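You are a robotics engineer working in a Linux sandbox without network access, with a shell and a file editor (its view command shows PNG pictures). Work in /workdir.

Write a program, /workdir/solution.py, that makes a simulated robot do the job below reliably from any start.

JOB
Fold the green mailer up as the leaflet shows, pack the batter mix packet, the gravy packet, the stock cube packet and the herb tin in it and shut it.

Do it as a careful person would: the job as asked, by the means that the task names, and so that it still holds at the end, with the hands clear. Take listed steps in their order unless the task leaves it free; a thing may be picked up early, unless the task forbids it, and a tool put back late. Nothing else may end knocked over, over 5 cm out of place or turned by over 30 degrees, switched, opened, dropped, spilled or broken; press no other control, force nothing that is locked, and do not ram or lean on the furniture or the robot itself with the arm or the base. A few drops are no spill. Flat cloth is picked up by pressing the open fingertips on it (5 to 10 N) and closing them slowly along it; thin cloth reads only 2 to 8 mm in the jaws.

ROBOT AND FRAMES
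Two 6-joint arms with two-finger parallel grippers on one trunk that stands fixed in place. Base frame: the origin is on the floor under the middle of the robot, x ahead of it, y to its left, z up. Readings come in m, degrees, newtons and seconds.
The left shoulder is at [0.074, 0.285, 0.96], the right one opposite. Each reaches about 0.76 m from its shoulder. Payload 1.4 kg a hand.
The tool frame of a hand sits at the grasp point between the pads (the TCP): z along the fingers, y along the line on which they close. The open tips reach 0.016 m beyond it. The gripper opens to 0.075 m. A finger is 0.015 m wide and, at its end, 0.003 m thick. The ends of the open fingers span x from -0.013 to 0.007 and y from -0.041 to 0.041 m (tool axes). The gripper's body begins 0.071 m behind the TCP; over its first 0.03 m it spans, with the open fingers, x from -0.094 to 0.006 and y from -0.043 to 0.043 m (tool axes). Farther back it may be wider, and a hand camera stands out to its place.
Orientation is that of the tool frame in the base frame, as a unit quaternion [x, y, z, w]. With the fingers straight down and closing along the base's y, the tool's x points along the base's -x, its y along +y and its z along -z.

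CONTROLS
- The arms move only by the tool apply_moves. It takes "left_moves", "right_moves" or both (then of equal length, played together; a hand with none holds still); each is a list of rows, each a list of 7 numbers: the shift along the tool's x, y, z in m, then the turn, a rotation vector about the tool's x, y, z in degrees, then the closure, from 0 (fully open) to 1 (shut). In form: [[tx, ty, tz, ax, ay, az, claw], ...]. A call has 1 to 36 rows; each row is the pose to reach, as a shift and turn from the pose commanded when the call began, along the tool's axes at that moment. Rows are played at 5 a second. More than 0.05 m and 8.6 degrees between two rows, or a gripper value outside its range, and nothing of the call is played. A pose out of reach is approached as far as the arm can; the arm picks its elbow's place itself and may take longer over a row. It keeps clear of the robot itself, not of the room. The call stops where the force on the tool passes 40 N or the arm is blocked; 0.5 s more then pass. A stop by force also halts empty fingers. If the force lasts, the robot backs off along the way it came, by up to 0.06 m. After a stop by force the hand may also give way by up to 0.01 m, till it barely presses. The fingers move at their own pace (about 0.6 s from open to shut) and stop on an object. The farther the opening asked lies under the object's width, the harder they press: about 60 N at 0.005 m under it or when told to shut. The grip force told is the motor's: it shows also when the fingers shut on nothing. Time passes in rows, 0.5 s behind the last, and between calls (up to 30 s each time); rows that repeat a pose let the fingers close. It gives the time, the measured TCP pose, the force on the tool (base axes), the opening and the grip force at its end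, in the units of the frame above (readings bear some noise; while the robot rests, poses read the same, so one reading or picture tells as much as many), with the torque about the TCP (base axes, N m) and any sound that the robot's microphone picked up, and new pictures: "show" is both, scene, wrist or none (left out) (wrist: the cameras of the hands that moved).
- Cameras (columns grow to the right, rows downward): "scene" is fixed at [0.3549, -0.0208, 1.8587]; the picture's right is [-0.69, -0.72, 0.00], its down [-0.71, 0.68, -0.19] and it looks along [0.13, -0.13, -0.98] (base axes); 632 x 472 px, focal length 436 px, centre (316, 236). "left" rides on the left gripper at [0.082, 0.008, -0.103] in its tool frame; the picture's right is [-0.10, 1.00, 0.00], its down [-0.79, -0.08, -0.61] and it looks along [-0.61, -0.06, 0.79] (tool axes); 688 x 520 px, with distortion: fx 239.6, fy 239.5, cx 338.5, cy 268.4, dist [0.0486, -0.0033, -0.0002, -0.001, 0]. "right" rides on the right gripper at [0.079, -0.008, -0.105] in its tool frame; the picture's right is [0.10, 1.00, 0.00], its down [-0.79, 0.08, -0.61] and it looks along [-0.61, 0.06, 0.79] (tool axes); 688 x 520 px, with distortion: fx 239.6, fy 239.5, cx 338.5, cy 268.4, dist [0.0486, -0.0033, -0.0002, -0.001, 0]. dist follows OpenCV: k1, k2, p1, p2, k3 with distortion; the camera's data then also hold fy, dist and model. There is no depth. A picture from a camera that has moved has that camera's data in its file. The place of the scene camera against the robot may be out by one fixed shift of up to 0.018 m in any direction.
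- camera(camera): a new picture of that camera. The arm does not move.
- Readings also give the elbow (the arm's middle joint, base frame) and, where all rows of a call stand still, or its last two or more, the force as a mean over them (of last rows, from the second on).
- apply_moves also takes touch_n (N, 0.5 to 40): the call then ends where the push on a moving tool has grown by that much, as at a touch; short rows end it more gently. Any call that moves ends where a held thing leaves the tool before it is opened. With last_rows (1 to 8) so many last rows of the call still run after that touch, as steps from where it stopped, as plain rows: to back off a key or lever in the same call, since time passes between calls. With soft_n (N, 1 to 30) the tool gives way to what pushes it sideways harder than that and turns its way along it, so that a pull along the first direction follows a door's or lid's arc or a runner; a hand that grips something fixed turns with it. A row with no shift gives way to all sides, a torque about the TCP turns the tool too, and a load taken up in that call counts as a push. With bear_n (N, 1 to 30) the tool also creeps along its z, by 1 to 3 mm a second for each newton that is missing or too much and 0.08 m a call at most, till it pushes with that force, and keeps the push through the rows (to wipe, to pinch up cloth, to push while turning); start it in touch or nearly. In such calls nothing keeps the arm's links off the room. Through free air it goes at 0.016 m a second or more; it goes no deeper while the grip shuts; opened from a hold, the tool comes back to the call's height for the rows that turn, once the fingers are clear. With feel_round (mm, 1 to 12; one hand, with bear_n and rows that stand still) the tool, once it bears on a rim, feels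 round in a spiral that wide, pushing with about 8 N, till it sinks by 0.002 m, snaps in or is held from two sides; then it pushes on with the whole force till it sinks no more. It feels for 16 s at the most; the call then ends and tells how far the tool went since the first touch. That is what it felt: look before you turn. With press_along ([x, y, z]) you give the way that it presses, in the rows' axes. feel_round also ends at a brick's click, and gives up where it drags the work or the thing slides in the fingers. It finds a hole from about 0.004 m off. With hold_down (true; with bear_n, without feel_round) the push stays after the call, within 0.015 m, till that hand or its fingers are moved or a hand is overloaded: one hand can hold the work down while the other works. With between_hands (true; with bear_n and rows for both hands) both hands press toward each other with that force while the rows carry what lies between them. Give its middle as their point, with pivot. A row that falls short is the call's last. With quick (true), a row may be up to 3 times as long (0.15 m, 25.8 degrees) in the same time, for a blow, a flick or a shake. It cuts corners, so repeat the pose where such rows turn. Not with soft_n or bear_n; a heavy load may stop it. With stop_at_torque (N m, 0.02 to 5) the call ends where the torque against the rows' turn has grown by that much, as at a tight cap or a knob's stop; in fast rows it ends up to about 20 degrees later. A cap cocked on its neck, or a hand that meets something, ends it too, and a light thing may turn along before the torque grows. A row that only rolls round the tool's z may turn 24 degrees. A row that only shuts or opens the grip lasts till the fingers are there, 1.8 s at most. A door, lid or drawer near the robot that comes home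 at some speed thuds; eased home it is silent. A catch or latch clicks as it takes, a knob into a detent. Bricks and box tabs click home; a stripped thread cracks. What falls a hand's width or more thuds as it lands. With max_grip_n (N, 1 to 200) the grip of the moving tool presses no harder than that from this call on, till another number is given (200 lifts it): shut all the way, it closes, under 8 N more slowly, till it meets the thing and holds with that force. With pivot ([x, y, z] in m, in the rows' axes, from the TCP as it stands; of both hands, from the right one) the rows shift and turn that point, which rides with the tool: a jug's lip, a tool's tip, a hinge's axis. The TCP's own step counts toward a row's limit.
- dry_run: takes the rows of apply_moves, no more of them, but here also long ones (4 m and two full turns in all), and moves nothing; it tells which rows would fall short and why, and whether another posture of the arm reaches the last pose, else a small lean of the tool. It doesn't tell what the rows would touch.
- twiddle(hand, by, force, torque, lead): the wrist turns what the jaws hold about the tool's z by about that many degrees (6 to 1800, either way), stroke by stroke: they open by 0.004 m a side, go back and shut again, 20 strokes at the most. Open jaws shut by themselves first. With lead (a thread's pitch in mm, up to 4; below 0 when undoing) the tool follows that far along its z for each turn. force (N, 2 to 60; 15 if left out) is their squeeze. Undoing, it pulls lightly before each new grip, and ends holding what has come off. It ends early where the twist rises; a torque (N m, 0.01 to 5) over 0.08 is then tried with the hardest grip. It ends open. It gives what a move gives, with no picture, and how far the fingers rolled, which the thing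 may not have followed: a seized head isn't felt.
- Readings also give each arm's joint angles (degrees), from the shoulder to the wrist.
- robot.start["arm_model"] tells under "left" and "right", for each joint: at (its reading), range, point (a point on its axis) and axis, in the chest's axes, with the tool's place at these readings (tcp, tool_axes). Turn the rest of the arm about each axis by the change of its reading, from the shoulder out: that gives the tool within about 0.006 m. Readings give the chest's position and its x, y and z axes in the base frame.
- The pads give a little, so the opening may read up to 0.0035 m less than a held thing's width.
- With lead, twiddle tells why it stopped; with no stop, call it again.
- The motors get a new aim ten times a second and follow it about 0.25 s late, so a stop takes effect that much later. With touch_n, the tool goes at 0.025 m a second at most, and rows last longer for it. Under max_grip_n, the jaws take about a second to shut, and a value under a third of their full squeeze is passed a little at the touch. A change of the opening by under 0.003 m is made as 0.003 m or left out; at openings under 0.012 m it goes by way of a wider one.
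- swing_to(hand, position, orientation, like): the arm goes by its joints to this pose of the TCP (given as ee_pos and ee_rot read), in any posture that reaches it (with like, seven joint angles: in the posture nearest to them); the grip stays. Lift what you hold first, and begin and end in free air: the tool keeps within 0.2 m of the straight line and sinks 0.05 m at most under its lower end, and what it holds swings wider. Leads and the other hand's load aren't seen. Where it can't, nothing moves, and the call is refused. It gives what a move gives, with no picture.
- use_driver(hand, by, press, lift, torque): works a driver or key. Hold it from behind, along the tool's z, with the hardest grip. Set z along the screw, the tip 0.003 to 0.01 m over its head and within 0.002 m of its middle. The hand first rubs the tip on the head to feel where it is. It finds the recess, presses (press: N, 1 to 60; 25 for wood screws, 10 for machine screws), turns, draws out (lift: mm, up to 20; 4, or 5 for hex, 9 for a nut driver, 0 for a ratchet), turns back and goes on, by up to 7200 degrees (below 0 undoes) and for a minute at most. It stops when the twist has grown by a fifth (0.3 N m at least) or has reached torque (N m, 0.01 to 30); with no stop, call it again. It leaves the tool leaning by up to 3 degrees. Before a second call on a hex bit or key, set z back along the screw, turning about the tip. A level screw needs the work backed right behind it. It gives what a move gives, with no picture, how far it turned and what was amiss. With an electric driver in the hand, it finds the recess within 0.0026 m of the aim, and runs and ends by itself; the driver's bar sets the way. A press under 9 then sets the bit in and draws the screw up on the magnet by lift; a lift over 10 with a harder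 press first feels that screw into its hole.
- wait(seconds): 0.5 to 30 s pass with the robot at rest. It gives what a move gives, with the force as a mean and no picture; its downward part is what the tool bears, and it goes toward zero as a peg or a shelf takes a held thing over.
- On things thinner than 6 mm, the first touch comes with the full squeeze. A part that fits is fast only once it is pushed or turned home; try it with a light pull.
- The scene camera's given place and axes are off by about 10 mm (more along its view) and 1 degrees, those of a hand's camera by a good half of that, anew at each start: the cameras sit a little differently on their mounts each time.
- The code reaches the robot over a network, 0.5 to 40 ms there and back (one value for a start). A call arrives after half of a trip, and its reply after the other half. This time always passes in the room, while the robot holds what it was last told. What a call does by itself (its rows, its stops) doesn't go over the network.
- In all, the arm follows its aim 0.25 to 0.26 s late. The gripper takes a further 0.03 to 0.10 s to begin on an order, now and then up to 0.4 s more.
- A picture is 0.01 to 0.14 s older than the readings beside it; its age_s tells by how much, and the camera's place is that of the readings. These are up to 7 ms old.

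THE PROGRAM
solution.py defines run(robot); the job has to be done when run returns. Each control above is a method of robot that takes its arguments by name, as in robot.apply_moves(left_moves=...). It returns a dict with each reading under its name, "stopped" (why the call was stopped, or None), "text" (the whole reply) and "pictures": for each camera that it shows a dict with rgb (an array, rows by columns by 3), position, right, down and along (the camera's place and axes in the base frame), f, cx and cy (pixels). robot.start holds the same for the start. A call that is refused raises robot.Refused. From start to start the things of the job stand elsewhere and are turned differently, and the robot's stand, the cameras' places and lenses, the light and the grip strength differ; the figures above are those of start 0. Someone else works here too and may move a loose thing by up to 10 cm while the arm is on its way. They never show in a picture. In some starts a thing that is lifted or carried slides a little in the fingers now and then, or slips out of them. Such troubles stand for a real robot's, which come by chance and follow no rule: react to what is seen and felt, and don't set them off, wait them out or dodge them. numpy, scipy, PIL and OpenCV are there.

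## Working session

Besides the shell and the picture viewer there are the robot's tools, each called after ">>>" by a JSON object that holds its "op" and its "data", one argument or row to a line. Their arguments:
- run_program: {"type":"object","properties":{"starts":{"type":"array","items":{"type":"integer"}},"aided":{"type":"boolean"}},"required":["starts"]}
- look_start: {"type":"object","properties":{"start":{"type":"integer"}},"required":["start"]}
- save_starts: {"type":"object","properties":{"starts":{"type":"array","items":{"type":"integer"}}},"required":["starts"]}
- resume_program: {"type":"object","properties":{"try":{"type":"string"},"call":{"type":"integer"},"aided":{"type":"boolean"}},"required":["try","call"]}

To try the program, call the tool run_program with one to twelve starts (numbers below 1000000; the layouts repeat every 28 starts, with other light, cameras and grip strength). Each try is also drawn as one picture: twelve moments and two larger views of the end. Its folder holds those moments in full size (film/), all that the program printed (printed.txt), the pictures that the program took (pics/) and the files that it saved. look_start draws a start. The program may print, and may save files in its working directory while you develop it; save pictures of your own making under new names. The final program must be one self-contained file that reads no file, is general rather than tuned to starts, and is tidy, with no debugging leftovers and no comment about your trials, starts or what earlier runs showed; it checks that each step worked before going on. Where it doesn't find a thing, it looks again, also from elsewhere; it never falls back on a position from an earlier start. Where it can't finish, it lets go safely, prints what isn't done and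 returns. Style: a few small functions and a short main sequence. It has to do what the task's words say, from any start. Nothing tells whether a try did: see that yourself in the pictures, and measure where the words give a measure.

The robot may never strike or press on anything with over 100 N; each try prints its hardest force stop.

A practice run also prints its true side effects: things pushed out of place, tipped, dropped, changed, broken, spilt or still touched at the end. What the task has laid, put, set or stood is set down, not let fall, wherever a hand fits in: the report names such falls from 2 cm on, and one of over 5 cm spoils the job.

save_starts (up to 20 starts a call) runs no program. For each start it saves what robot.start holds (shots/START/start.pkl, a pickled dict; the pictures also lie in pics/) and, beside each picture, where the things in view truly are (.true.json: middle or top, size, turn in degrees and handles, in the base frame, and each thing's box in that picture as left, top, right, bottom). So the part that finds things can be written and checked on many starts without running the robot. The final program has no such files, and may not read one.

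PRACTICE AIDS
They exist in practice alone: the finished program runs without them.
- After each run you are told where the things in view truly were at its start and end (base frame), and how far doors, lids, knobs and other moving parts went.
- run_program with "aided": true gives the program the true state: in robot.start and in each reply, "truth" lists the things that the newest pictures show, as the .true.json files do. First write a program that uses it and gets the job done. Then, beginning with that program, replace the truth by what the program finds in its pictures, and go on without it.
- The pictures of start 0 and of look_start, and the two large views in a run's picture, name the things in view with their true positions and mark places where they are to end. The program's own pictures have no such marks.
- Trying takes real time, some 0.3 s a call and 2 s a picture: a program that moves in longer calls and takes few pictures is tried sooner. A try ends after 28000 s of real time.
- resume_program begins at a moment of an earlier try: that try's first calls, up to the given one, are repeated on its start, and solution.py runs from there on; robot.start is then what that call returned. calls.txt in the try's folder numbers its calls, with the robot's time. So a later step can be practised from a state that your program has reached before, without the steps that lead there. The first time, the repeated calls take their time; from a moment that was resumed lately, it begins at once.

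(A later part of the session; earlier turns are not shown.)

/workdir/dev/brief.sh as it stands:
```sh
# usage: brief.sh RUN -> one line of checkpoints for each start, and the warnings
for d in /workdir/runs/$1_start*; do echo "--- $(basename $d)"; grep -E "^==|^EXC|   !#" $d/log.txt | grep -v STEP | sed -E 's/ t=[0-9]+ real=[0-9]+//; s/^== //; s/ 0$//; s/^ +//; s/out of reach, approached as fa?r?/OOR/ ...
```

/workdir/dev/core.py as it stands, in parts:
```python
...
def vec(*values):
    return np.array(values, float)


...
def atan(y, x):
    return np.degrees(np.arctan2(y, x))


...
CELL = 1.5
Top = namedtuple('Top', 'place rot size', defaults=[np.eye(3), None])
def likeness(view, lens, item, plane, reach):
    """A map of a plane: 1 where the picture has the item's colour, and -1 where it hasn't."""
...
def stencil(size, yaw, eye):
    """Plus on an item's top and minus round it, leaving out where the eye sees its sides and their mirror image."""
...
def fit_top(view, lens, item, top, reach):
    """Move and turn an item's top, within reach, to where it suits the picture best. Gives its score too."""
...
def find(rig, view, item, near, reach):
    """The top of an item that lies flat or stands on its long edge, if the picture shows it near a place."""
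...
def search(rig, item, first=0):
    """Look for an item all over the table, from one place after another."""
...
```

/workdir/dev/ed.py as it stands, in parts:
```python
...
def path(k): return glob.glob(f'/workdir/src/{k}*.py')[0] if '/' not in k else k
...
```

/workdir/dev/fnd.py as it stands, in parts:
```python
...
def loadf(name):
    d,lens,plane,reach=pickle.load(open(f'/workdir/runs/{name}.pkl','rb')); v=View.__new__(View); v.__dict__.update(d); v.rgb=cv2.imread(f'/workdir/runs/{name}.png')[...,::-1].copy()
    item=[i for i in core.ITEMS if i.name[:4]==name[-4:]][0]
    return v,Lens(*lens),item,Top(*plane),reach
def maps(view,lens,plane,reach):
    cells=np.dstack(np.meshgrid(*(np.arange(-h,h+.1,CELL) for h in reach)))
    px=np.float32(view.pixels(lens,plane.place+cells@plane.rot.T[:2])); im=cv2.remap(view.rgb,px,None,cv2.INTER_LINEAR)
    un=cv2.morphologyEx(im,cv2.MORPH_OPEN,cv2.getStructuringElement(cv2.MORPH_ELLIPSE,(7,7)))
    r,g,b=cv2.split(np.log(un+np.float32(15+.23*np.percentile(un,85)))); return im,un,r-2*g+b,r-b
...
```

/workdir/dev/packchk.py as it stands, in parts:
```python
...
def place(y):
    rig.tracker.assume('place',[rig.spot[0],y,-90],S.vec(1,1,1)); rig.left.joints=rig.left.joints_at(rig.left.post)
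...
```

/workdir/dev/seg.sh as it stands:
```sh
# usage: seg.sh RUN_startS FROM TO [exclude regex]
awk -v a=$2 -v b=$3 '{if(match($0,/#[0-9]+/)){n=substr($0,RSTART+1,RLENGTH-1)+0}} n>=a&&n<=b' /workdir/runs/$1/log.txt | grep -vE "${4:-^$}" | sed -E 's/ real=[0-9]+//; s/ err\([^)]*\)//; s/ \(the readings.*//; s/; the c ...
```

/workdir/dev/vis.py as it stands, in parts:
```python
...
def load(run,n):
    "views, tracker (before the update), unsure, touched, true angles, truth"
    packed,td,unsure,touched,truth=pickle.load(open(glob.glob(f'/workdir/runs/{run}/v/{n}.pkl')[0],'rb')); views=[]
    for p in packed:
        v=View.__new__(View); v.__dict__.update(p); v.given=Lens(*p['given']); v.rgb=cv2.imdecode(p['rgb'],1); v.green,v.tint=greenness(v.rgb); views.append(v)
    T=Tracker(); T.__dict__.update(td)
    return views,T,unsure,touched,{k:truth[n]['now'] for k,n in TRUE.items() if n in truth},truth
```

```bash
cd /workdir; cat src/a_base.py src/b_model.py; cat dev/fnd.py dev/ed.py dev/st.py
```

```text
"""Fold the green mailer, pack the three packets and the herb tin in it, and shut it.

A model of the mailer's panels is fitted to the pictures. The fit tells where the mailer
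lies, how far each crease is folded, and how far the arms are off their readings. Each
step is planned from that fit, checked with new pictures, and repeated if it fell short.

Lengths are in mm, angles in degrees and forces in N. In the mailer's frame the origin
lies on the table under the middle of its floor, x points to its right wall and y to its lid.
"""
import re
from collections import Counter, namedtuple
from contextlib import suppress

import cv2
import numpy as np
from scipy.ndimage import map_coordinates
from scipy.optimize import least_squares
from scipy.spatial.distance import cdist
from scipy.spatial.transform import Rotation

TABLE = 740.0
SIDE = {'left': -1, 'right': 1}
OTHER = {'left': 'right', 'right': 'left'}


class Unfinished(Exception):
    """A step that can't be done."""


class Stopped(Exception):
    """A hand met something that it didn't expect."""


# ---------------------------------------------------------------- geometry

def vec(*values):
    return np.array(values, float)


def unit(v):
    return v / (np.linalg.norm(v, axis=-1, keepdims=True) + 1e-12)


def cos(angle):
    return np.cos(np.radians(angle))


def sin(angle):
    return np.sin(np.radians(angle))


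def atan(y, x):
    return np.degrees(np.arctan2(y, x))


def heading(angle):
    return vec(cos(angle), sin(angle), 0)


def turn(rotation_vector):
    return cv2.Rodrigues(np.radians(np.array(rotation_vector, float)))[0]


def turn_between(a, b):
    """The rotation vector, in a's axes, that takes orientation a to b."""
    return np.degrees(cv2.Rodrigues(a.T @ b)[0].ravel())


def rx(angle):
    return turn([angle, 0, 0])


def rz(angle):
    return turn([0, 0, angle])


def blend(a, b, share):
    return a @ turn(share * turn_between(a, b))


def box_distance(points, low, high):
    return np.linalg.norm(points - np.clip(points, low, high), axis=-1)


UP, LEVEL = vec(0, 0, 1), vec(1, 1, 0)
FINGERS_DOWN = np.diag([-1.0, 1, -1])


def lean(roll, toward=0, tilt=0):
    """Fingers down, their sloping side facing `roll`, their tips swung `toward` a heading."""
    return turn(np.cross(heading(toward), UP) * tilt) @ rz(roll) @ FINGERS_DOWN


# ---------------------------------------------------------------- the arms' build

JOINT_LOW = vec(-148, -88, 2, -88, 2, -118)
JOINT_HIGH = vec(173, 118, 175, 88, 178, 118)
JOINT_ZERO = vec(0, 0, 90, 90, 90, 0)
JOINT_POINTS = vec((60, 0, 919.1), (80, 0, 960), (80, 0, 1224), (325, 0, 1284), (325, 0, 1210), (325, 0, 1174.7))
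JOINT_STIFFNESS = vec(80, 80, 80, 10, 10, 10) * 1000 * np.pi / 180    # N mm a degree
FINGERTIP = vec(-3, 0, 16)
FULL_GAP = 75.0
TRUNK = vec((-70, -430, 830), (170, 430, 890))

Posture = namedtuple('Posture', 'tcp rot points axes')


def posture(hand, joints):
    """The tool's pose and the joints' axes in the base frame."""
    s = -SIDE[hand]
    shoulder = vec(0, 300 * s, 0)
    rest_axes = vec((0, 0, -s), (0, 1, 0), (0, 1, 0), (0, 1, 0), (s, 0, 0), (0, 0, s))
    rot, shift, points, axes = np.eye(3), shoulder, [], []
    for point, axis, angle in zip(JOINT_POINTS, rest_axes, joints - JOINT_ZERO):
        points.append(rot @ point + shift)
        axes.append(rot @ axis)
        rot = rot @ turn(axis * angle)
        shift = points[-1] - rot @ point
    return Posture(rot @ vec(281, 0, 1043.7) + shift, rot @ FINGERS_DOWN, np.array(points), np.array(axes))


def joints_for(hand, tcp, rot):
    """The joint angles of a tool pose, with a stretched elbow if it is out of reach."""
    s = -SIDE[hand]
    wrist = tcp + rot @ vec(-44, 0, -166.3) - vec(60, 300 * s, 960)
    azimuth = atan(wrist[1], wrist[0])
    m = rz(-azimuth) @ rot @ FINGERS_DOWN
    pitch, swing, roll = atan(m[0, 2], m[2, 2]), atan(-m[1, 2], np.hypot(m[1, 0], m[1, 1])), atan(m[1, 0], m[1, 1])
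    out, up = np.hypot(*wrist[:2]) - 20 + 74 * sin(pitch), wrist[2] + 74 * cos(pitch)
    upper, fore = 264, np.hypot(245, 60)
    elbow = np.degrees(np.arccos(np.clip((out ** 2 + up ** 2 - upper ** 2 - fore ** 2) / (2 * upper * fore), -1, 1)))
    lift = atan(out, up) - atan(fore * sin(elbow), upper + fore * cos(elbow))
    bend = elbow + atan(60, 245)
    return vec(-s * azimuth, lift, bend, pitch - lift - bend + 180, 90 + s * swing, s * roll)


def joint_room(joints):
    """How far the nearest joint is from its limit; a stretched elbow counts as one."""
    return min((joints - JOINT_LOW).min(), (JOINT_HIGH - joints).min(), joints[2] - 25)


def nearest_joints(hand, place, rot, point, errors):
    """Joint readings that bring a point of the tool to a place, giving up some lean if need be."""
    true = joints_for(hand, place - rot @ point, rot)
    error = errors(true - errors(true))
    if joint_room(true - error) >= 3:
        return true - error

    def miss(joints):
        pose = posture(hand, joints + error)
        return np.r_[pose.tcp + pose.rot @ point - place, 0.3 * turn_between(pose.rot, rot)]

    low, high = JOINT_LOW + vec(3, 3, 26, 3, 3, 3), JOINT_HIGH - 3
    return least_squares(miss, np.clip(true - error, low + 1, high - 1), bounds=(low, high), max_nfev=30).x


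def weight_torques(hand, joints):
    """What the arm's own weight loads each joint with, in N m."""
    pose = posture(hand, joints)
    p = pose.points
    links = ((1.2, (p[1] + p[2]) / 2), (1.0, (p[2] + p[3]) / 2), (0.45, p[4]), (0.4, p[5]),
             (0.6, pose.tcp + pose.rot @ vec(-40, 0, -110)))
    levers = np.cross(pose.axes, UP)
    torques = np.zeros(6)
    for carried_by, (mass, middle) in enumerate(links, 2):
        torques[:carried_by] += mass * 9.81e-3 * np.sum((middle - p) * levers, axis=1)[:carried_by]
    return torques


def arm_balls(hand, joints, gap):
    """Middles and radii of balls that fill the arm. The last three are its camera and bracket."""
    pose = posture(hand, joints)
    p = pose.points
    limbs = [*np.linspace(p[1], p[2], 6), *np.linspace(p[2], p[3], 6)[1:], p[4] + 30 * -SIDE[hand] * pose.axes[4]]
    tool = [(-44, 0, z, 38) for z in (-165, -135)]
    tool += [(x, y, -90, 26) for x in (-72, -44, -16) for y in (-28, 28)]
    for s in (-1, 1):
        tool += [(x, s * (gap / 2 + y), z, r) for x, y, z, r in
                 ((-3, 1, 11, 6), (-6, 1, 0, 9), (-11, 1, -14, 13), (-10, 4, -34, 16), (-28, 4, -36, 16),
                  (-12, 8, -58, 18), (-44, 8, -60, 18))]
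    tool = np.array(tool + [(25, 0, -112, 16), (52, 0, -118, 16), (86, 0, -112, 28)])
    middles = np.r_[limbs, pose.tcp + tool[:, :3] @ pose.rot.T]
    return middles, np.r_[np.full(len(limbs), 46), tool[:, 3]]


# ---------------------------------------------------------------- the mailer's build

CARD = 3.0
Panel = namedtuple('Panel', 'parent hinge outward outline')


def make_panels():
    """The flat blank, with each panel after the one that it hangs on."""
    def whole(half):
        return half + [(-x, y) for x, y in half[::-1]]

    ear = [(105, 69), (162, 69), (166, 73), (166, 113.5), (141, 126), (105, 128.5)]
    wing = [(96.5, 133), (112, 139), (125, 149), (140, 167), (152.3, 188), (152.3, 234), (96.5, 254)]
    panels = {
        'floor': Panel(None, (0, 0), 0, whole([(108, -66.5), (108, 66.5)])),
        'front': Panel('floor', (0, -66.5), -90,
                       whole([(0, -120.5), (7.4, -123.6), (10.5, -131), (105, -131), (105, -66.5)])),
        'back': Panel('floor', (0, 66.5), 90, whole([(105, 66.5), (105, 131)])),
        'lid': Panel('back', (0, 131), 90, whole([(96.5, 131), (96.5, 260.7)])),
        'tuck': Panel('lid', (0, 260.7), 90, whole([(92, 260.7), (92, 299), (89, 309), (82, 316), (72, 319)])),
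    }
    for hand, s in SIDE.items():
        for name, parent, hinge, outline in (
                ('front ear', 'front', 105, [(x, -y) for x, y in ear[::-1]]),
                ('back ear', 'back', 105, ear),
                ('wing', 'lid', 96.5, wing),
                ('outer', 'floor', 108, [(108, -67.3), (173.3, -67.3), (173.3, 67.3), (108, 67.3)]),
                ('top', hand + ' outer', 173.3, [(173.3, -63), (180, -63), (180, 63), (173.3, 63)]),
                ('inner', hand + ' top', 180, [(180, -63), (243, -60), (243, 60), (180, 63)])):
            panels[f'{hand} {name}'] = Panel(parent, (s * hinge, 0), 90 - 90 * s,
                                             [(s * x, y) for x, y in outline[::s]])
    return panels


PANELS = make_panels()
CREASES = list(PANELS)[1:]
PANEL_BOXES = np.array([[(*bound(panel.outline, axis=0), 0) for panel in PANELS.values()] for bound in (np.min, np.max)])
MAP_ORIGIN, MAP_SCALE = vec(260, 140), 2


def side_folded(hand, outer, top, inner):
    return {hand + ' outer': outer, hand + ' top': top, hand + ' inner': inner}


def hangs_on(name, crease):
    return name is not None and (name == crease or hangs_on(PANELS[name].parent, crease))


def make_panel_map():
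    """The flat blank as a picture of panel numbers, with -1 where there is no card."""
    picture = np.full((470 * MAP_SCALE, 520 * MAP_SCALE), -1, np.int16)
    for number, panel in enumerate(PANELS.values()):
        cv2.fillPoly(picture, [np.int32(np.round((panel.outline + MAP_ORIGIN) * MAP_SCALE))], number)
    return picture


PANEL_MAP = make_panel_map()
MOVED_BY = np.array([[hangs_on(name, crease) for crease in CREASES] for name in PANELS])


def panel_at(flat):
    """The numbers of the panels at points of the flat blank."""
    cell = np.clip((flat[..., :2] + MAP_ORIGIN) * MAP_SCALE + 0.5, 0, vec(*PANEL_MAP.shape[::-1]) - 1).astype(int)
    return PANEL_MAP[cell[..., 1], cell[..., 0]]


Rim = namedtuple('Rim', 'panel flat outward cut')


def make_rim(spacing=6):
    """Points along the panels' outlines; `cut` marks those on an open cut edge."""
    rows = []
    for number, panel in enumerate(PANELS.values()):
        corners = np.c_[panel.outline, np.zeros(len(panel.outline))]
        for a, b in zip(corners, np.roll(corners, -1, axis=0)):
            count = int(np.linalg.norm(b - a) / spacing)
            rows += [(number, a + (b - a) * (k + 0.5) / count, np.cross(unit(b - a), UP)) for k in range(count)]
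    panel, flat, outward = map(np.array, zip(*rows))
    tab = (abs(flat[:, 0]) > 242) & (abs(abs(flat[:, 1]) - 35) < 14)
    return Rim(*(part[~tab] for part in (panel, flat, outward, panel_at(flat + outward) < 0)))


RIM = make_rim()


class Shape:
    """The mailer with its creases at given angles: for each panel, flat points map to rot @ point + shift."""

    def __init__(self, angles, origin=vec(0, 0, 0), yaw=0.0):
        placed = {'floor': (rz(yaw), origin + UP * CARD / 2)}
        self.hinges = []
        for name in CREASES:
            panel = PANELS[name]
            rot, shift = placed[panel.parent]
            hinge, axis = vec(*panel.hinge, 0), heading(panel.outward - 90)
            folded = rot @ turn(axis * angles.get(name, 0))
            placed[name] = (folded, shift + (rot - folded) @ hinge)
            self.hinges.append((rot @ hinge + shift, rot @ axis))
        self.placed = placed
        self.rots, self.shifts = map(np.array, zip(*placed.values()))

    def point(self, name, x, y, inward=0.0):
        """A point of the flat blank, `inward` off the middle of the card toward its inner face."""
        rot, shift = self.placed[name]
        return rot @ vec(x, y, inward) + shift

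    def inward(self, name):
        return self.placed[name][0][:, 2]

    def outlines(self):
        return [np.array([self.point(name, *corner) for corner in panel.outline]) for name, panel in PANELS.items()]

    def distance(self, points):
        flat = (points - self.shifts[:, None]) @ self.rots
        return box_distance(flat, *PANEL_BOXES[:, :, None]).min(axis=0)

    def first_hit(self, eye, targets):
        """Where the rays from the eye meet card, as a share of the way to their targets."""
        start = np.einsum('pij,pi->pj', self.rots, eye - self.shifts)[:, None]
        rays = (targets - eye) @ self.rots
        share = -start[..., 2] / (rays[..., 2] + 1e-9)
        on_card = panel_at(start + share[..., None] * rays) == np.arange(len(PANELS))[:, None]
        return np.where(on_card & (share > 0), share, np.inf).min(axis=0)
from core import *
import core,pickle,glob,os,sys,time
def loadf(name):
    d,lens,plane,reach=pickle.load(open(f'/workdir/runs/{name}.pkl','rb')); v=View.__new__(View); v.__dict__.update(d); v.rgb=cv2.imread(f'/workdir/runs/{name}.png')[...,::-1].copy()
    item=[i for i in core.ITEMS if i.name[:4]==name[-4:]][0]
    return v,Lens(*lens),item,Top(*plane),reach
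def maps(view,lens,plane,reach):
    cells=np.dstack(np.meshgrid(*(np.arange(-h,h+.1,CELL) for h in reach)))
    px=np.float32(view.pixels(lens,plane.place+cells@plane.rot.T[:2])); im=cv2.remap(view.rgb,px,None,cv2.INTER_LINEAR)
    un=cv2.morphologyEx(im,cv2.MORPH_OPEN,cv2.getStructuringElement(cv2.MORPH_ELLIPSE,(7,7)))
    r,g,b=cv2.split(np.log(un+np.float32(15+.23*np.percentile(un,85)))); return im,un,r-2*g+b,r-b
if __name__=='__main__':
    cols=[]
    for n in sys.argv[1:]:
        v,lens,item,plane,reach=loadf(n); sc,top=fit_top(v,lens,item,Top(vec(*plane.place[:2],item.size[2]+3),plane.rot,item.size),reach)
        im,un,p,w=maps(v,lens,top,(129,129)); L=likeness(v,lens,item,top,(129,129)); c=slice(78,95); k=slice(30,143)
        print(n,round(sc,2),'rgb',np.median(un[c,c],axis=(0,1)),'pink',np.percentile(p[c,c],[10,50,90]).round(2),'warm',np.percentile(w[c,c],[10,50,90]).round(2))
        cols.append(cv2.resize(np.vstack([im[k,k,::-1],np.uint8(np.dstack([L[k,k]*127+128]*3))]),None,None,2,2))
    cv2.imwrite('/tmp/a.png',np.hstack(cols))
"""tiny edit helper: from ed import *; R('e_fold','old','new')"""
import glob
def path(k): return glob.glob(f'/workdir/src/{k}*.py')[0] if '/' not in k else k
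def R(k,*pairs):
    p=path(k); s=open(p).read()
    for a,b in zip(pairs[::2],pairs[1::2]):
        if s.count(a)!=1: print('!! count',s.count(a),repr(a[:70]))
        s=s.replace(a,b)
    open(p,'w').write(s)
def D(k,start,end,new):
    "replace from start up to (not including) end"
    p=path(k); s=open(p).read(); a=s.index(start); b=s.index(end,a+1) if end else len(s); open(p,'w').write(s[:a]+new+s[b:])
"""load a checkpoint offline: from st import *; rig=at('101_start9',427)"""
import sys,os,pickle,importlib.util,numpy as np
sp=importlib.util.spec_from_file_location('sol','/workdir/solution.py'); S=importlib.util.module_from_spec(sp); sp.loader.exec_module(S)
np.set_printoptions(precision=1,suppress=True,linewidth=150)
def at(run,n):
    p=f'/workdir/runs/{run}/st/{n}.pkl'
    class R: start=pickle.load(open(p,'rb'))[0]['reply']
    rig=S.Rig(R); S._load(rig,p); return rig
```

```bash
cd /workdir; bash dev/brief.sh 127 40 | grep -A1 -E "start(69|68|75)" | cut -c1-1500; grep -n "wing\|STEP" runs/127_start69/log.txt | head -20
```

```text
--- 127_start68
#15 slide_blank|#42 raise_front|#42 lift_front_edge|#42 lift_lid|#42 pinch_up_wing|#57 pinch_up_wing 1|#171 raise_back|#232 fold_flaps R|#277 fold_flaps L|#325 fold_side R|#325 crease_side R|#352 set_back R|!#389 heard click, click|#407 fold_side L|#407 flatten_wing L|#424 crease_side L|!#468 heard click, click|#494 pack_item gravy|#513 pack_item gravy 1|#532 pack_item gravy 2|#534 carry_mailer|#573 carry_mailer|#621 pack_item stock|#623 carry_mailer|#669 carry_mailer|#720 pack_item stock 1|#758 pack_item batte|#760 carry_mailer|#823 pack_item herb |#825 carry_mailer|!#857 the R forearm leant on something, |!#858 the R forearm leant on something, |!#859 the R forearm leant on something, |!#860 the R forearm leant on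 something, |!#861 stopped stopped in row 2 (right ha|!#861 the R forearm leant on something, |!#862 the R forearm leant on something, |!#863 the R forearm leant on something, |#870 pack_item herb  1|#872 carry_mailer|#920 carry_mailer|#992 carry_mailer|#1015 fold_flaps R|#1047 fold_flaps L|#1078 swing_lid_shut|#1078 crease_tuck|!#1135 stopped stopped in row 14 (left h|#1149 END|
--- 127_start69
#15 slide_blank|#46 slide_blank 1|#67 slide_blank 2|#87 slide_blank 3|#107 raise_front|#107 lift_front_edge|#107 lift_lid|#107 pinch_up_wing|#221 raise_back|#282 carry_mailer|#303 fold_flaps R|#359 fold_flaps L|#413 fold_side R|#413 crease_side R|#440 set_back R|!#476 heard click, click|#494 fold_side L|#494 flatten_wing L|#511 crease_side L|!#555 heard click, click|#583 pack_item gravy|#585 carry_mailer|#651 pack_item stock|#709 pack_item batte|#750 pack_item herb |#819 carry_mailer|#843 fold_flaps R|#874 fold_flaps R 1|#904 fold_flaps R 2|#935 fold_flaps R 3|
--
--- 127_start75
#15 slide_blank|#42 raise_front|#42 lift_front_edge|#42 lift_lid|#42 pinch_up_wing|!#114 GAP 6|!#142 GAP 3|#156 raise_back|#217 fold_flaps R|#267 fold_flaps L|!#289 GAP 8|!#290 GAP|!#291 GAP|!#292 GAP|!#310 GAP 1|!#311 GAP -1|!#312 GAP -1|!#313 GAP -1|#323 fold_side R|#323 crease_side R|#350 set_back R|!#383 GAP 6|!#385 heard click, click|#403 fold_side L|#403 flatten_wing L|#420 crease_side L|!#464 heard click, click|#495 pack_item gravy|#498 carry_mailer|#562 pack_item stock|#602 pack_item batte|#643 pack_item herb |#658 pack_item herb  1|#673 pack_item herb  2|#722 carry_mailer|#746 fold_flaps R|#777 fold_flaps L|#811 swing_lid_shut|#811 crease_tuck|!#867 stopped stopped in row 8 (left han|#882 END|
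4:== #15 STEP lay it within reach t=24 real=28
61:== #107 STEP fold the front wall t=141 real=203
65:== #107 pinch_up_wing 0 t=141 real=203
69:#113 pinch_up_wing l(-105 201 4) e(-2 -8 2) F(-2 -1 21) g75 
71:#115 pinch_up_wing l(-89 203 2) e(3 -6 -1) F(-3 -4 19) g51 LW=52 
73:#117 pinch_up_wing l(-96 209 68) e(-4 0 -5) F(0 2 -1) g75 M+(2 1 1 t0) 
111:== #221 STEP fold the back wall t=317 real=457
119:#248 swing l(-75 55 137) e(3 16 14) F(-2 10 7) g0 M+(1 2 -1 t0) B=92 Lid=14 LW=29 
120:#249 swing l(-81 161 97) e(-3 0 -1) F(-1 1 0) g0 B=59 Lid=2 LW=31 
127:#265 swing l(-78 -4 79) e(0 3 0) F(0 3 1) g0 Lid=6 LW=29 
132:== #282 STEP fold the ears in t=393 real=585
173:== #413 STEP fold the side walls t=561 real=975
209:== #494 flatten_wing left 0 t=673 real=1274
215:#506 flatten_wing l(-140 101 148) e(-2 1 0) F(0 -3 -1) g0 B=85 Lid=-6 LW=-20 
216:#508 flatten_wing l(-175 4 166) e(-5 4 1) F(-1 1 0) g0 B=88 Lid=-1 LW=-4 
240:== #573 STEP pack the packets and the tin t=776 real=1566
358:== #819 STEP fold the lid's wings t=1074 real=1983
```

```bash
cd /workdir; bash dev/seg.sh 127_start69 843 935; echo; bash dev/seg.sh 127_start68 1015 1078;  bash dev/seg.sh 127_start75 746 811
```

```text
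#843 LOOK slr 0.80 at(379 179 -91)
== #843 fold_flaps right 0 t=1106
#845 LOOK l 0.83 d(0 0 0)
#847 grip_front l(-77 -65 44) e(3 1 3) F(1 -1 4) g38 
#848 grip l(-78 -63 43) e(2 3 2) F(-1 0 7) g3 M+(-1 3 -1 t0)
#849 grip_front l(-80 -63 43) e(0 4 1) F(-2 2 9) g3 
#851 LOOK r 0.93 d(1 -3 0)
#853 fold_flap r(137 104 124) e(1 -4 -6) F(1 -2 0) g1 
#863 fold_flap r(51 62 131) e(-9 -10 -1) F(4 -1 2) g0 M+(-1 -2 -1 t1) Lid=29 RW=13 RT=87 
#865 fold_flap r(106 42 135) e(1 13 5) F(-2 3 1) g0 Lid=21 RW=15 RI=93 
#866 fold_flap r(129 13 199) e(-4 3 1) F(-1 0 0) g0 B=91 RW=13 
#869 withdraw<fold_flaps l(-77 -66 116) e(-1 6 -1) F(0 0 -1) g30 Lid=13 
#874 LOOK slr 0.70 at(380 182 -92) Lid~2/13 RW~42/13
== #874 fold_flaps right 1 t=1152
#876 LOOK l 0.83 d(-1 0 0)
#878 grip_front l(-76 -66 43) e(4 0 1) F(2 0 3) g38 
#879 grip l(-77 -63 42) e(3 2 1) F(-1 -1 5) g2 M+(-1 2 -1 t0)
#880 grip_front l(-79 -64 41) e(1 3 0) F(-3 1 10) g2 
#882 LOOK r 0.82 d(-1 1 2)
#884 fold_flap r(148 72 128) e(0 -2 -1) F(0 0 0) g0 
#893 fold_flap r(59 46 121) e(0 -8 -10) F(3 -1 1) g0 Lid=38 RW=9 RT=91 
#895 fold_flap r(101 25 133) e(-4 16 10) F(-3 3 0) g0 Lid=34 RW=13 RI=88 
#896 fold_flap r(132 -9 189) e(-2 2 -1) F(-1 0 -1) g0 Lid=19 
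#904 LOOK slr 0.80 at(381 181 -94) B~102/91 Lid~4/19 RW~6/13
== #904 fold_flaps right 2 t=1199
#905 travel<approach l(-81 -64 115) e(-1 1 -1) F(-1 1 0) g38 M+(7 -1 -1 t0) 
#906 LOOK l 0.85 d(-4 0 -1)
#908 grip_front l(-73 -65 45) e(7 1 4) F(1 -1 3) g38 LT=82 LI=97 
#909 grip l(-73 -63 44) e(7 3 3) F(0 -1 5) g3 M+(0 2 -1 t0)
#910 grip_front l(-76 -64 43) e(4 3 2) F(-1 1 9) g3 
#912 LOOK r 0.69 d(-4 -2 1)
#914 fold_flap r(137 72 129) e(0 -1 2) F(1 0 0) g0 
#924 fold_flap r(59 41 123) e(0 -8 -7) F(1 0 1) g0 Lid=39 RW=9 
#926 fold_flap r(99 20 132) e(-6 17 13) F(-1 3 0) g0 RW=11 
#927 fold_flap r(130 -13 190) e(-4 3 3) F(0 1 0) g0 
#930 withdraw<fold_flaps l(-77 -71 116) e(4 3 0) F(1 0 -1) g30 Lid=20 
#935 LOOK slr 0.81 at(382 175 -95) B~101/91 Lid~5/20 RW~5/11
== #935 fold_flaps right 3 t=1246

#1015 LOOK slr 0.73 at(390 180 -89)
== #1015 fold_flaps right 0 t=1414
#1017 LOOK l 0.85 d(0 3 1)
#1020 grip_front l(-77 -63 44) e(3 3 2) F(2 0 4) g38 LT=82 
#1021 grip l(-78 -64 41) e(2 3 0) F(0 -1 7) g2 M+(-3 3 -1 t0)
#1022 grip_front l(-80 -65 41) e(0 3 0) F(-2 2 8) g2 
#1024 LOOK r 0.92 d(0 2 1)
#1026 fold_flap r(134 102 130) e(-2 -1 0) F(1 1 1) g0 
#1036 fold_flap r(59 66 131) e(-2 -2 -1) F(4 -2 0) g0 M+(-1 2 1 t0) Lid=-6 RW=159 
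#1038 fold_flap r(107 33 127) e(2 7 -2) F(0 1 0) g0 RW=92 
#1039 fold_flap r(131 6 195) e(-3 0 -2) F(-2 1 0) g0 B=89 
#1042 withdraw<fold_flaps l(-77 -64 116) e(0 5 -1) F(1 0 -1) g30 Lid=-2 
#1047 LOOK slr 0.71 at(395 185 -89) F~104/89 RW~107/92
== #1047 fold_flaps left 0 t=1460
#1049 LOOK r 0.60 d(1 3 0)
#1051 grip_front r(69 -56 45) e(-3 1 4) F(0 0 2) g38 
#1052 grip r(65 -57 46) e(-7 0 5) F(1 -3 8) g7 M+(-4 9 0 t0) F=91
#1053 grip_front r(66 -61 45) e(-6 6 4) F(-2 2 8) g3 F=88 
#1055 LOOK l 0.97 d(0 -3 -1)
#1057 fold_flap l(-135 107 126) e(1 -4 -4) F(-1 1 0) g0 M+(1 -2 1 t0) 
#1067 fold_flap l(-64 70 131) e(-2 0 -2) F(-1 -3 0) g0 M+(3 4 -2 t0) Lid=-7 LW=153 
#1069 fold_flap l(-111 35 128) e(-6 5 -2) F(0 -1 -1) g0 LW=89 
#1070 fold_flap l(-128 7 196) e(-2 2 -4) F(1 0 0) g0 
#1073 withdraw<fold_flaps r(70 -66 117) e(-2 4 0) F(0 2 0) g30 Lid=-1 
#1078 LOOK slr 0.71 at(407 184 -90) F~103/89 LW~88/89 RW~108/92
== #1078 STEP fold the tuck flap and shut the lid t=1497
== #1078 swing_lid_shut 0 t=1497
== #1078 crease_tuck 0 t=1497
#746 LOOK slr 0.76 at(386 184 -90)
== #746 fold_flaps right 0 t=1018
#748 LOOK l 0.87 d(0 3 0)
#750 grip_front l(-77 -67 43) e(3 0 1) F(1 -1 1) g38 
#751 grip l(-77 -64 43) e(3 2 1) F(1 -1 4) g3 M+(-1 2 -1 t0)
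#752 grip_front l(-78 -65 42) e(2 2 0) F(-2 0 10) g3 
#754 LOOK r 0.95 d(5 1 0)
#756 fold_flap r(137 100 128) e(1 -4 -2) F(1 -2 0) g0 
#766 fold_flap r(59 67 132) e(-2 -3 0) F(4 -3 0) g0 M+(-1 3 2 t0) Lid=-6 RW=162 
#768 fold_flap r(110 32 125) e(5 6 -4) F(-1 1 0) g0 RW=94 
#769 fold_flap r(134 8 197) e(0 2 0) F(-2 1 0) g0 
#772 withdraw<fold_flaps l(-72 -60 116) e(2 7 0) F(0 0 -1) g30 Lid=-2 
#777 LOOK slr 0.73 at(391 186 -90) F~103/89 RW~94/94
== #777 fold_flaps left 0 t=1064
#779 LOOK r 0.52 d(0 0 0)
#782 LOOK slr 0.67 at(391 186 -90) F~105/89
#784 grip_front r(69 -56 45) e(-3 0 5) F(1 0 1) g38 
#785 grip r(65 -54 47) e(-7 2 6) F(0 -4 9) g6 M+(-2 13 0 t1) F=91
#786 grip_front r(69 -63 45) e(-3 4 3) F(-2 3 9) g3 M+(4 -2 0 t0) F=88 
#788 LOOK l 0.98 d(-3 -5 0)
#790 fold_flap l(-136 107 129) e(-1 -2 -1) F(0 0 0) g0 
#800 fold_flap l(-63 69 131) e(-1 -1 -2) F(-1 -4 0) g0 M+(3 2 -2 t0) Lid=-7 LW=155 
#802 fold_flap l(-110 35 126) e(-5 5 -5) F(0 -1 0) g0 LW=90 
#803 fold_flap l(-127 6 196) e(-1 2 -4) F(1 0 -1) g0 
#806 withdraw<fold_flaps r(71 -70 117) e(2 2 0) F(0 1 0) g30 Lid=-1 
#811 LOOK slr 0.70 at(405 181 -91) F~103/89 LW~87/90
== #811 STEP fold the tuck flap and shut the lid t=1103
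== #811 swing_lid_shut 0 t=1103
== #811 crease_tuck 0 t=1103
```

```bash
cd /workdir; ls -d runs/*/f | wc -l; ls runs/*/f/*.pkl | wc -l; ls -d runs/12*/f | tr '\n' ' '; echo; ITEMS=1 bash dev/seg.sh 127_start68 494 535 | head -40; grep -E "FIND|PACK" runs/127_start68/log.txt | awk '{n=substr($1,2)+0; if ($1=="PACK") n=substr($2,2)+0} n>=621&&n<=760' | cut -c1-110
```

```text
32
501
runs/122_start59/f runs/122_start63/f runs/122_start65/f runs/122_start76/f runs/123_start109/f runs/123_start59/f runs/123_start65/f runs/123_start66/f runs/123_start68/f runs/123_start72/f runs/123_start85/f runs/127_start56/f runs/127_start61/f runs/127_start62/f runs/127_start64/f runs/127_start67/f runs/127_start68/f runs/127_start69/f runs/127_start70/f runs/127_start75/f 
#494 FIND r herb  0.71/0.74 at(280 247 23 123)
== #494 pack_item gravy 0 t=690
#496 FIND r gravy 0.92/0.82 at(318 116 24 20)
#498 LOOK r 0.94 d(0 4 -1)
#500 FIND r gravy 0.92/0.81 at(318 116 24 21)
#502 FIND r gravy 0.79/0.69 at(306 108 24 23)
#504 FIND r gravy 0.76/0.63 at(318 118 24 19)
#506 FIND r gravy 0.83/0.65 at(308 110 24 21)
#508 FIND r gravy 0.76/0.58 at(318 117 24 19)
#513 LOOK slr 0.84 at(371 230 -93)
== #513 pack_item gravy 1 t=733
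#515 FIND r gravy 0.91/0.81 at(323 107 24 19)
#517 LOOK r 0.95 d(-1 3 0)
#519 FIND r gravy 0.90/0.82 at(324 109 24 19)
#521 FIND r gravy 0.77/0.73 at(307 109 24 21)
#523 FIND r gravy 0.78/0.58 at(318 118 24 19)
#525 FIND r gravy 0.82/0.67 at(307 111 24 21)
#527 FIND r gravy 0.77/0.60 at(317 118 24 19)
#532 LOOK slr 0.85 at(371 229 -93)
== #532 pack_item gravy 2 t=779
#534 FIND r gravy 0.92/0.82 at(321 117 24 19)
== #534 carry_mailer 0 t=782
#621 FIND r gravy 0.89/0.70 at(34 33 24 -2) err(2 1 1)
PACK #621 gravy True true(35 32 12 y-3 t0)
#623 FIND r stock 0.96/0.89 at(179 163 22 19) err(2 -6 0)
#654 FIND r stock 0.96/0.89 at(316 176 22 21) err(0 -7 0)
#656 FIND r stock 0.87/0.82 at(303 169 22 21) err(-7 7 0)
#658 FIND r stock 0.86/0.84 at(303 168 22 21) err(-8 6 0)
#720 FIND r stock 0.92/0.78 at(-54 35 22 -10) err(1 3 -3)
PACK #720 stock False true(-51 34 11 y-7 t0)
#722 FIND r stock 0.92/0.76 at(-52 34 22 -4) err(1 1 3)
#724 FIND r stock 0.95/0.86 at(-54 36 22 -4) err(2 3 3)
#758 FIND r stock 0.93/0.68 at(-33 34 22 0) err(1 0 2)
PACK #758 stock True true(-34 33 11 y-2 t0)
#760 FIND r batte 0.98/0.82 at(225 24 25 21) err(2 -5 0)
```

```bash
cd /workdir; ITEMS=1 bash dev/seg.sh 127_start68 843 925 'grip|carry_mailer' | cut -c1-150
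```

```text
#848 LOOK slr 0.72 at(370 88 -89)
#850 LOOK r 0.89 d(1 3 1)
#852 FIND r herb  0.77/0.80 at(153 237 23 129)
#854 FIND r herb  0.95/0.84 at(146 229 23 -164)
#855 travel<close_in r(149 232 73) e(3 5 7) F(1 1 0) g8 B=91 Lid=6 RW=6 
#856 FIND r herb  0.96/0.88 at(141 235 23 -164)
   !#857 the right forearm leant on something, up 
   !#858 the right forearm leant on something, up 
   !#859 the right forearm leant on something, up 
#859 lower r(139 249 54) e(0 6 10) F(2 -1 2) g0 M+(-3 -1 0 t0) Lid=2 RW=2 gravy(402 53 13 -91 0) stock(406 127 12 -89 0) 
   !#860 the right forearm leant on something, up 
   !#861 stopped stopped in row 2 (right hand): the arm was blocked (forearm on something outside)
   !#861 the right forearm leant on something, up 
#861 lower r(136 274 64) e(0 0 0) F(0 0 0) g0 M+(-3 0 1 t0) Lid=-4 RW=-3 batte(351 125 14 -89 0) 
   !#862 the right forearm leant on something, up 
   !#863 the right forearm leant on something, up 
#863 withdraw<let_go r(149 215 113) e(-3 -2 -7) F(0 2 0) g0 M+(1 -6 -4 t0) Lid=1 RW=1 batte(346 124 14 -93 0) gravy(394 53 13 -94 0) stock(401 126 12 
#870 LOOK slr 0.74 at(363 93 -92)
== #870 pack_item herb  1 t=1216
#872 FIND r herb  0.95/0.88 at(141 238 23 22)
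#875 LOOK l 0.75 d(0 4 1)
#896 LOOK slr 0.77 at(363 188 -90)
#898 LOOK r 0.92 d(-1 3 0)
#900 FIND r herb  0.93/0.88 at(244 235 23 20)
#902 FIND r herb  0.88/0.83 at(238 244 23 17)
#904 FIND r herb  0.95/0.86 at(235 246 23 17)
#907 lower r(232 255 45) e(-1 1 1) F(2 -1 1) g0 
#911 lower r(227 276 19) e(1 0 1) F(2 -3 3) g0 
#916 draw_nearer r(252 192 22) e(-1 2 4) F(0 2 2) g0 herb (528 -72 14 105 0) 
#920 FIND r herb  0.97/0.89 at(270 158 23 17)
#923 LOOK l 0.81 d(5 3 0)
```

```bash
cd /workdir; ITEMS=1 bash dev/seg.sh 127_start68 823 828 | cut -c1-150; cd dev; python3 fnd.py 127_start68/f/825_herb 127_start68/f/852_herb 127_start68/f/854_herb 127_start68/f/494_herb $(cd ../runs; ls 127_start75/f/6[45]*herb.pkl | head -3 | sed 's/.pkl//')
```

```text
#823 LOOK r 0.93 d(0 1 0)
#823 FIND r batte 0.95/0.71 at(-34 -16 25 -1)
PACK #823 batte True true(-32 -17 13 y-1 t0)
== #823 pack_item herb  0 t=1152
#825 FIND r herb  0.76/0.79 at(207 245 23 120)
== #825 carry_mailer 0 t=1156
#828 LOOK l 0.90 d(1 2 1)
127_start68/f/825_herb 0.76 rgb [ 77. 114. 196.] pink [0.13 0.14 0.16] warm [-0.68 -0.63 -0.58]
127_start68/f/852_herb 0.77 rgb [ 70. 104. 180.] pink [0.12 0.13 0.15] warm [-0.67 -0.63 -0.59]
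127_start68/f/854_herb 0.95 rgb [ 61.  99. 187.] pink [0.15 0.16 0.18] warm [-0.74 -0.72 -0.7 ]
127_start68/f/494_herb 0.71 rgb [ 72. 110. 192.] pink [0.12 0.14 0.16] warm [-0.67 -0.64 -0.58]
127_start75/f/645_herb 0.82 rgb [ 69. 107. 193.] pink [0.14 0.15 0.17] warm [-0.68 -0.67 -0.66]
127_start75/f/647_herb 0.65 rgb [ 59.  92. 177.] pink [0.17 0.19 0.2 ] warm [-0.7  -0.69 -0.67]
127_start75/f/649_herb 0.79 rgb [ 54.  91. 177.] pink [0.16 0.19 0.2 ] warm [-0.77 -0.74 -0.71]
```

View /tmp/a.png

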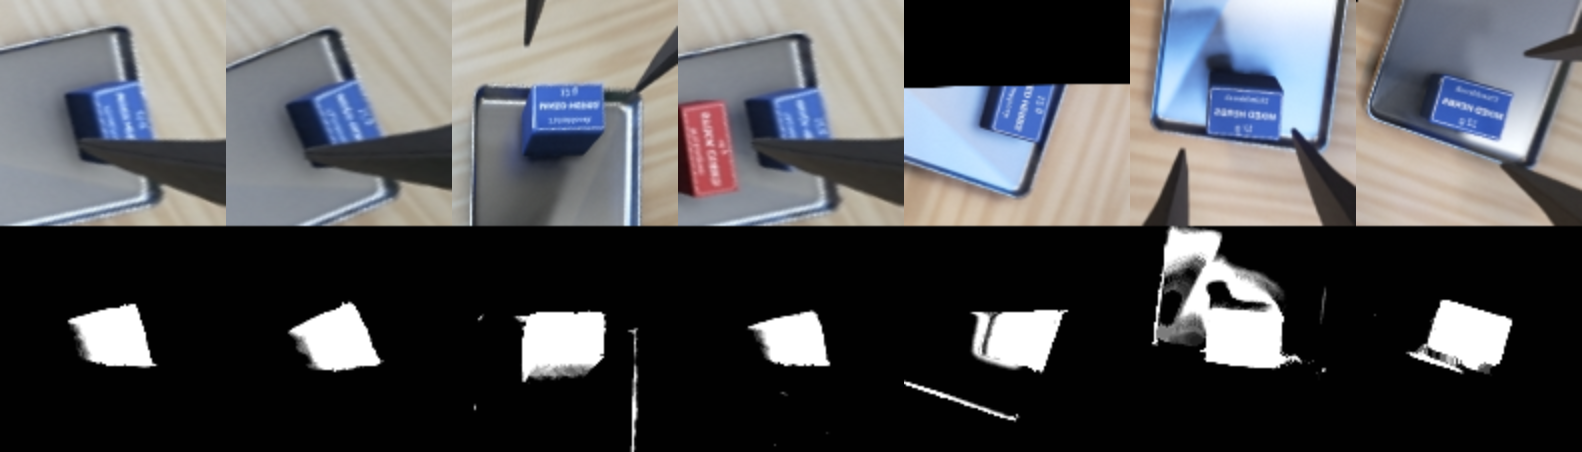

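```bash
cd /workdir/dev; cat > /tmp/t.py <<'E'
import sys; sys.path.insert(0,'/workdir/dev')
from fnd import *
v,lens,item,plane,reach=loadf('127_start75/f/649_herb')
top=Top(vec(*plane.place[:2],item.size[2]+3),plane.rot,item.size)
print(plane.rot.round(3), (lens.eye-top.place)@top.rot)
sc,top=fit_top(v,lens,item,top,reach); print(sc,top.place,top.rot.round(2))
ev=likeness(v,lens,item,top,vec(24,24)+70*CELL)
for yaw in range(-30,31,5):
    w=stencil(top.size,yaw,(lens.eye-top.place)@top.rot); _,s,_,c=cv2.minMaxLoc(cv2.matchTemplate(ev,w,cv2.TM_CCORR)); print(yaw,round(s,3),c)
w=stencil(top.size,0,(lens.eye-top.place)@top.rot); w2=stencil(top.size,15,(lens.eye-top.place)@top.rot)
e=ev[16:-16,16:-16]
cv2.imwrite('/tmp/a.png',cv2.resize(np.hstack([np.dstack([e*100+128,np.sign(x)*100+128,np.sign(x)*100+128]) for x in (w,w2)]).astype(np.uint8),None,None,3,3))
E
python3 /tmp/t.py
```

```text
[[ 0.974  0.225  0.   ]
 [-0.225  0.974  0.   ]
 [ 0.     0.     1.   ]] [-117.21070955   -3.26804899  148.02668439]
0.7860125303268433 [331.82399678  98.75366911  23.        ] [[ 0.91  0.41  0.  ]
 [-0.41  0.91  0.  ]
 [ 0.    0.    1.  ]]
-30 0.749 (17, 16)
-25 0.755 (17, 16)
-20 0.763 (17, 16)
-15 0.77 (17, 16)
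-10 0.784 (17, 16)
-5 0.781 (17, 16)
0 0.791 (16, 16)
5 0.77 (16, 16)
10 0.773 (16, 15)
15 0.795 (15, 14)
20 0.793 (16, 14)
25 0.782 (16, 14)
30 0.767 (16, 14)
```

View /tmp/a.png

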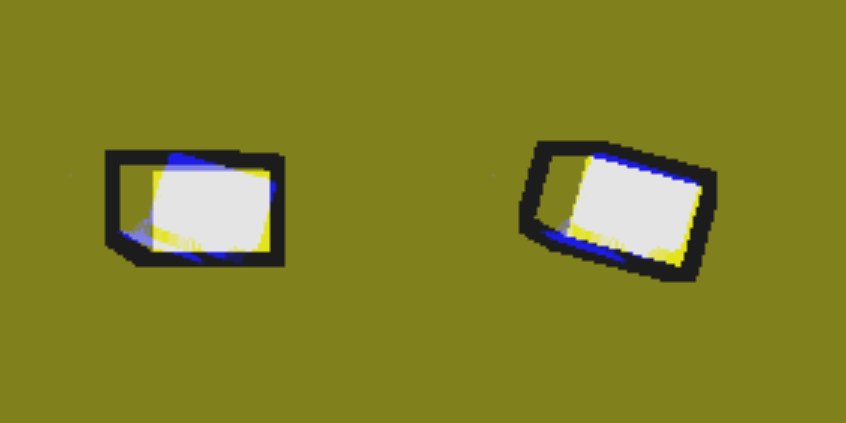

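```bash
cd /workdir/dev; cat > allf.py <<'E'
"""all saved finds: cache of fitted tops; python3 allf.py OUT"""
from fnd import *
from multiprocessing import Pool
def one(n):
    try: v,lens,item,plane,reach=loadf(n)
    except Exception as e: return None
    class R:
        def lens(s,v): return lens
    sc=[]; f0=core.fit_top
    def ft(*a): r=f0(*a); sc.append(r); return r
    core.fit_top=ft
    try: top=core.find(R(),v,item,plane,reach)
    finally: core.fit_top=f0
    t=sc[0][1]; im,un,p,w=maps(v,lens,t,vec(*item.size[:2])/2-6)
    return n,[s[0] for s in sc],tuple(t),bool(top),np.percentile(p,[10,50,90]),np.percentile(w,[10,50,90])
if __name__=='__main__':
    names=sorted(x[14:-4] for x in glob.glob('/workdir/runs/*/f/*.pkl') if len(sys.argv)<3 or re.search(sys.argv[2],x))
    cv2.setNumThreads(1)
    with Pool(2) as P: res=[r for r in P.map(one,names) if r]
    pickle.dump(res,open(sys.argv[1],'wb')); print(len(res))
E
time python3 allf.py /tmp/f0.pkl; python3 - <<'E'
import pickle,numpy as np
res=pickle.load(open('/tmp/f0.pkl','rb'))
for k in('grav','stoc','batt','herb'):
    r=[x for x in res if x[0].endswith(k)]; g=[x for x in r if x[1][0]>.75]
    P=np.array([x[4] for x in g]); W=np.array([x[5] for x in g])
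    print(k,len(r),len(g),'score',np.percentile([x[1][0] for x in r],[5,25,50]).round(2),'pink med',np.percentile(P[:,1],[0,5,50,95,100]).round(2),'warm med',np.percentile(W[:,1],[0,5,50,95,100]).round(2))
E
```

```text
501
grav 159 112 score [0.1  0.63 0.88] pink med [0.15 0.18 0.23 0.3  0.35] warm med [0.17 0.2  0.37 0.54 0.75]
stoc 113 84 score [0.   0.73 0.93] pink med [0.5  0.53 0.62 0.75 0.8 ] warm med [0.31 0.33 0.61 0.72 0.8 ]
batt 96 75 score [0.07 0.83 0.91] pink med [-0.55 -0.48 -0.41 -0.33 -0.31] warm med [0.41 0.46 0.66 0.84 0.87]
herb 133 107 score [0.01 0.78 0.88] pink med [0.08 0.13 0.17 0.22 0.24] warm med [-0.77 -0.76 -0.63 -0.49 -0.46]
real	0m50.889s
user	1m32.366s
sys	0m5.739s
```

```bash
cd /workdir/dev; cat > sweep.py <<'E'
from fnd import *
from multiprocessing import Pool
def one(a):
    n,vs=a; v,lens,item,plane,reach=loadf(n); out=[]
    for p,w in vs:
        it=item._replace(pinkness=p,warmth=w); s,t=fit_top(v,lens,it,Top(vec(*plane.place[:2],it.size[2]+3),plane.rot,it.size),reach); out.append((s,*t.place[:2],atan(t.rot[1,0],t.rot[0,0])))
    return out
def sweep(k,vs):
    names=sorted(x[14:-4] for x in glob.glob(f'/workdir/runs/*/f/*{k}.pkl'))
    with Pool(2) as P: r=np.array(P.map(one,[(n,vs) for n in names]))
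    vis=r[:,:,0].max(1)>.6
    for j,v in enumerate(vs): print(k,v,'seen',np.percentile(r[vis,j,0],[0,3,10,25,50]).round(2),'unseen max',r[~vis,j,0].max(initial=0).round(2))
    return names,r
if __name__=='__main__':
    cv2.setNumThreads(1)
    n,r=sweep('herb',[((-.02,9),(-9,-.33)),((.02,9),(-9,-.33)),((.04,9),(-9,-.33)),((.03,9),(-9,-.38)),((.06,9),(-9,-.3))])
    for i in np.where(np.ptp(r[:,:,0],axis=1)>.12)[0]: print(n[i],r[i,:,0].round(2))
    n,r=sweep('grav',[((.1,.38),(.04,9)),((.1,.38),(-.06,9)),((.08,.42),(-.06,9)),((.1,.42),(-.12,9)),((.06,.42),(-.06,9))])
    for i in np.where(np.ptp(r[:,:,0],axis=1)>.2)[0]: print(n[i],r[i,:,0].round(2))
E
time python3 sweep.py
```

```text
herb ((-0.02, 9), (-9, -0.33)) seen [0.65 0.72 0.77 0.83 0.9 ] unseen max 0.56
herb ((0.02, 9), (-9, -0.33)) seen [0.64 0.73 0.79 0.83 0.89] unseen max 0.56
herb ((0.04, 9), (-9, -0.33)) seen [0.61 0.73 0.77 0.83 0.89] unseen max 0.56
herb ((0.03, 9), (-9, -0.38)) seen [0.61 0.68 0.72 0.81 0.87] unseen max 0.52
herb ((0.06, 9), (-9, -0.3)) seen [0.57 0.66 0.76 0.84 0.89] unseen max 0.58
123_start65/f/654_herb [0.83 0.83 0.83 0.68 0.87]
123_start65/f/662_herb [0.83 0.83 0.83 0.7  0.86]
123_start66/f/468_herb [0.83 0.84 0.83 0.75 0.88]
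123_start72/f/471_herb [0.92 0.92 0.9  0.88 0.58]
123_start85/f/622_herb [0.9  0.9  0.9  0.83 0.58]
127_start61/f/488_herb [0.8  0.8  0.8  0.69 0.82]
127_start64/f/481_herb [0.94 0.86 0.78 0.84 0.65]
127_start64/f/636_herb [0.94 0.86 0.77 0.84 0.67]
127_start70/f/519_herb [0.38 0.27 0.2  0.15 0.15]
127_start70/f/721_herb [0.18 0.09 0.03 0.02 0.06]
127_start70/f/751_herb [0.17 0.09 0.03 0.03 0.05]
127_start75/f/647_herb [0.65 0.74 0.77 0.76 0.79]
grav ((0.1, 0.38), (0.04, 9)) seen [0.44 0.52 0.68 0.84 0.9 ] unseen max 0.53
grav ((0.1, 0.38), (-0.06, 9)) seen [0.57 0.64 0.75 0.85 0.9 ] unseen max 0.56
grav ((0.08, 0.42), (-0.06, 9)) seen [0.59 0.65 0.71 0.85 0.9 ] unseen max 0.57
grav ((0.1, 0.42), (-0.12, 9)) seen [0.59 0.67 0.76 0.85 0.91] unseen max 0.59
grav ((0.06, 0.42), (-0.06, 9)) seen [0.39 0.51 0.66 0.84 0.89] unseen max 0.59
123_start59/f/450_grav [0.85 0.85 0.65 0.85 0.39]
123_start59/f/459_grav [0.85 0.85 0.65 0.85 0.39]
123_start59/f/487_grav [0.86 0.86 0.69 0.86 0.49]
123_start59/f/489_grav [0.92 0.81 0.72 0.76 0.63]
123_start65/f/460_grav [0.26 0.26 0.42 0.26 0.55]
123_start65/f/470_grav [0.31 0.31 0.43 0.31 0.56]
123_start65/f/500_grav [0.32 0.32 0.42 0.32 0.55]
123_start65/f/505_grav [0.77 0.75 0.73 0.84 0.59]
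123_start66/f/536_grav [0.67 0.87 0.87 0.91 0.87]
123_start66/f/538_grav [0.62 0.86 0.86 0.9  0.86]
127_start56/f/475_grav [0.38 0.38 0.5  0.38 0.59]
127_start56/f/516_grav [0.35 0.35 0.49 0.35 0.59]
127_start56/f/519_grav [0.89 0.89 0.83 0.89 0.68]
127_start61/f/520_grav [0.51 0.89 0.89 0.94 0.89]
127_start61/f/533_grav [0.6  0.89 0.89 0.93 0.9 ]
127_start61/f/535_grav [0.44 0.86 0.86 0.92 0.86]
127_start61/f/553_grav [0.5  0.88 0.88 0.93 0.88]
127_start61/f/571_grav [0.5  0.91 0.9  0.93 0.9 ]
127_start61/f/587_grav [0.54 0.88 0.88 0.94 0.87]
127_start62/f/500_grav [0.2  0.19 0.36 0.19 0.5 ]
127_start62/f/501_grav [0.86 0.76 0.65 0.75 0.51]
127_start62/f/516_grav [0.21 0.28 0.35 0.28 0.5 ]
127_start62/f/517_grav [0.87 0.74 0.65 0.74 0.51]
127_start62/f/546_grav [0.23 0.23 0.34 0.23 0.5 ]
127_start62/f/547_grav [0.84 0.73 0.64 0.72 0.5 ]
127_start62/f/549_grav [0.91 0.84 0.73 0.82 0.64]
127_start64/f/469_grav [0.14 0.35 0.4  0.43 0.44]
127_start64/f/484_grav [0.1  0.37 0.38 0.42 0.42]
127_start64/f/516_grav [0.14 0.42 0.49 0.5  0.53]
127_start67/f/511_grav [0.04 0.04 0.11 0.05 0.25]
127_start75/f/484_grav [0.01 0.04 0.17 0.04 0.26]
127_start75/f/497_grav [0.01 0.04 0.18 0.05 0.28]
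real	1m8.261s
user	2m3.575s
sys	0m7.729s
```

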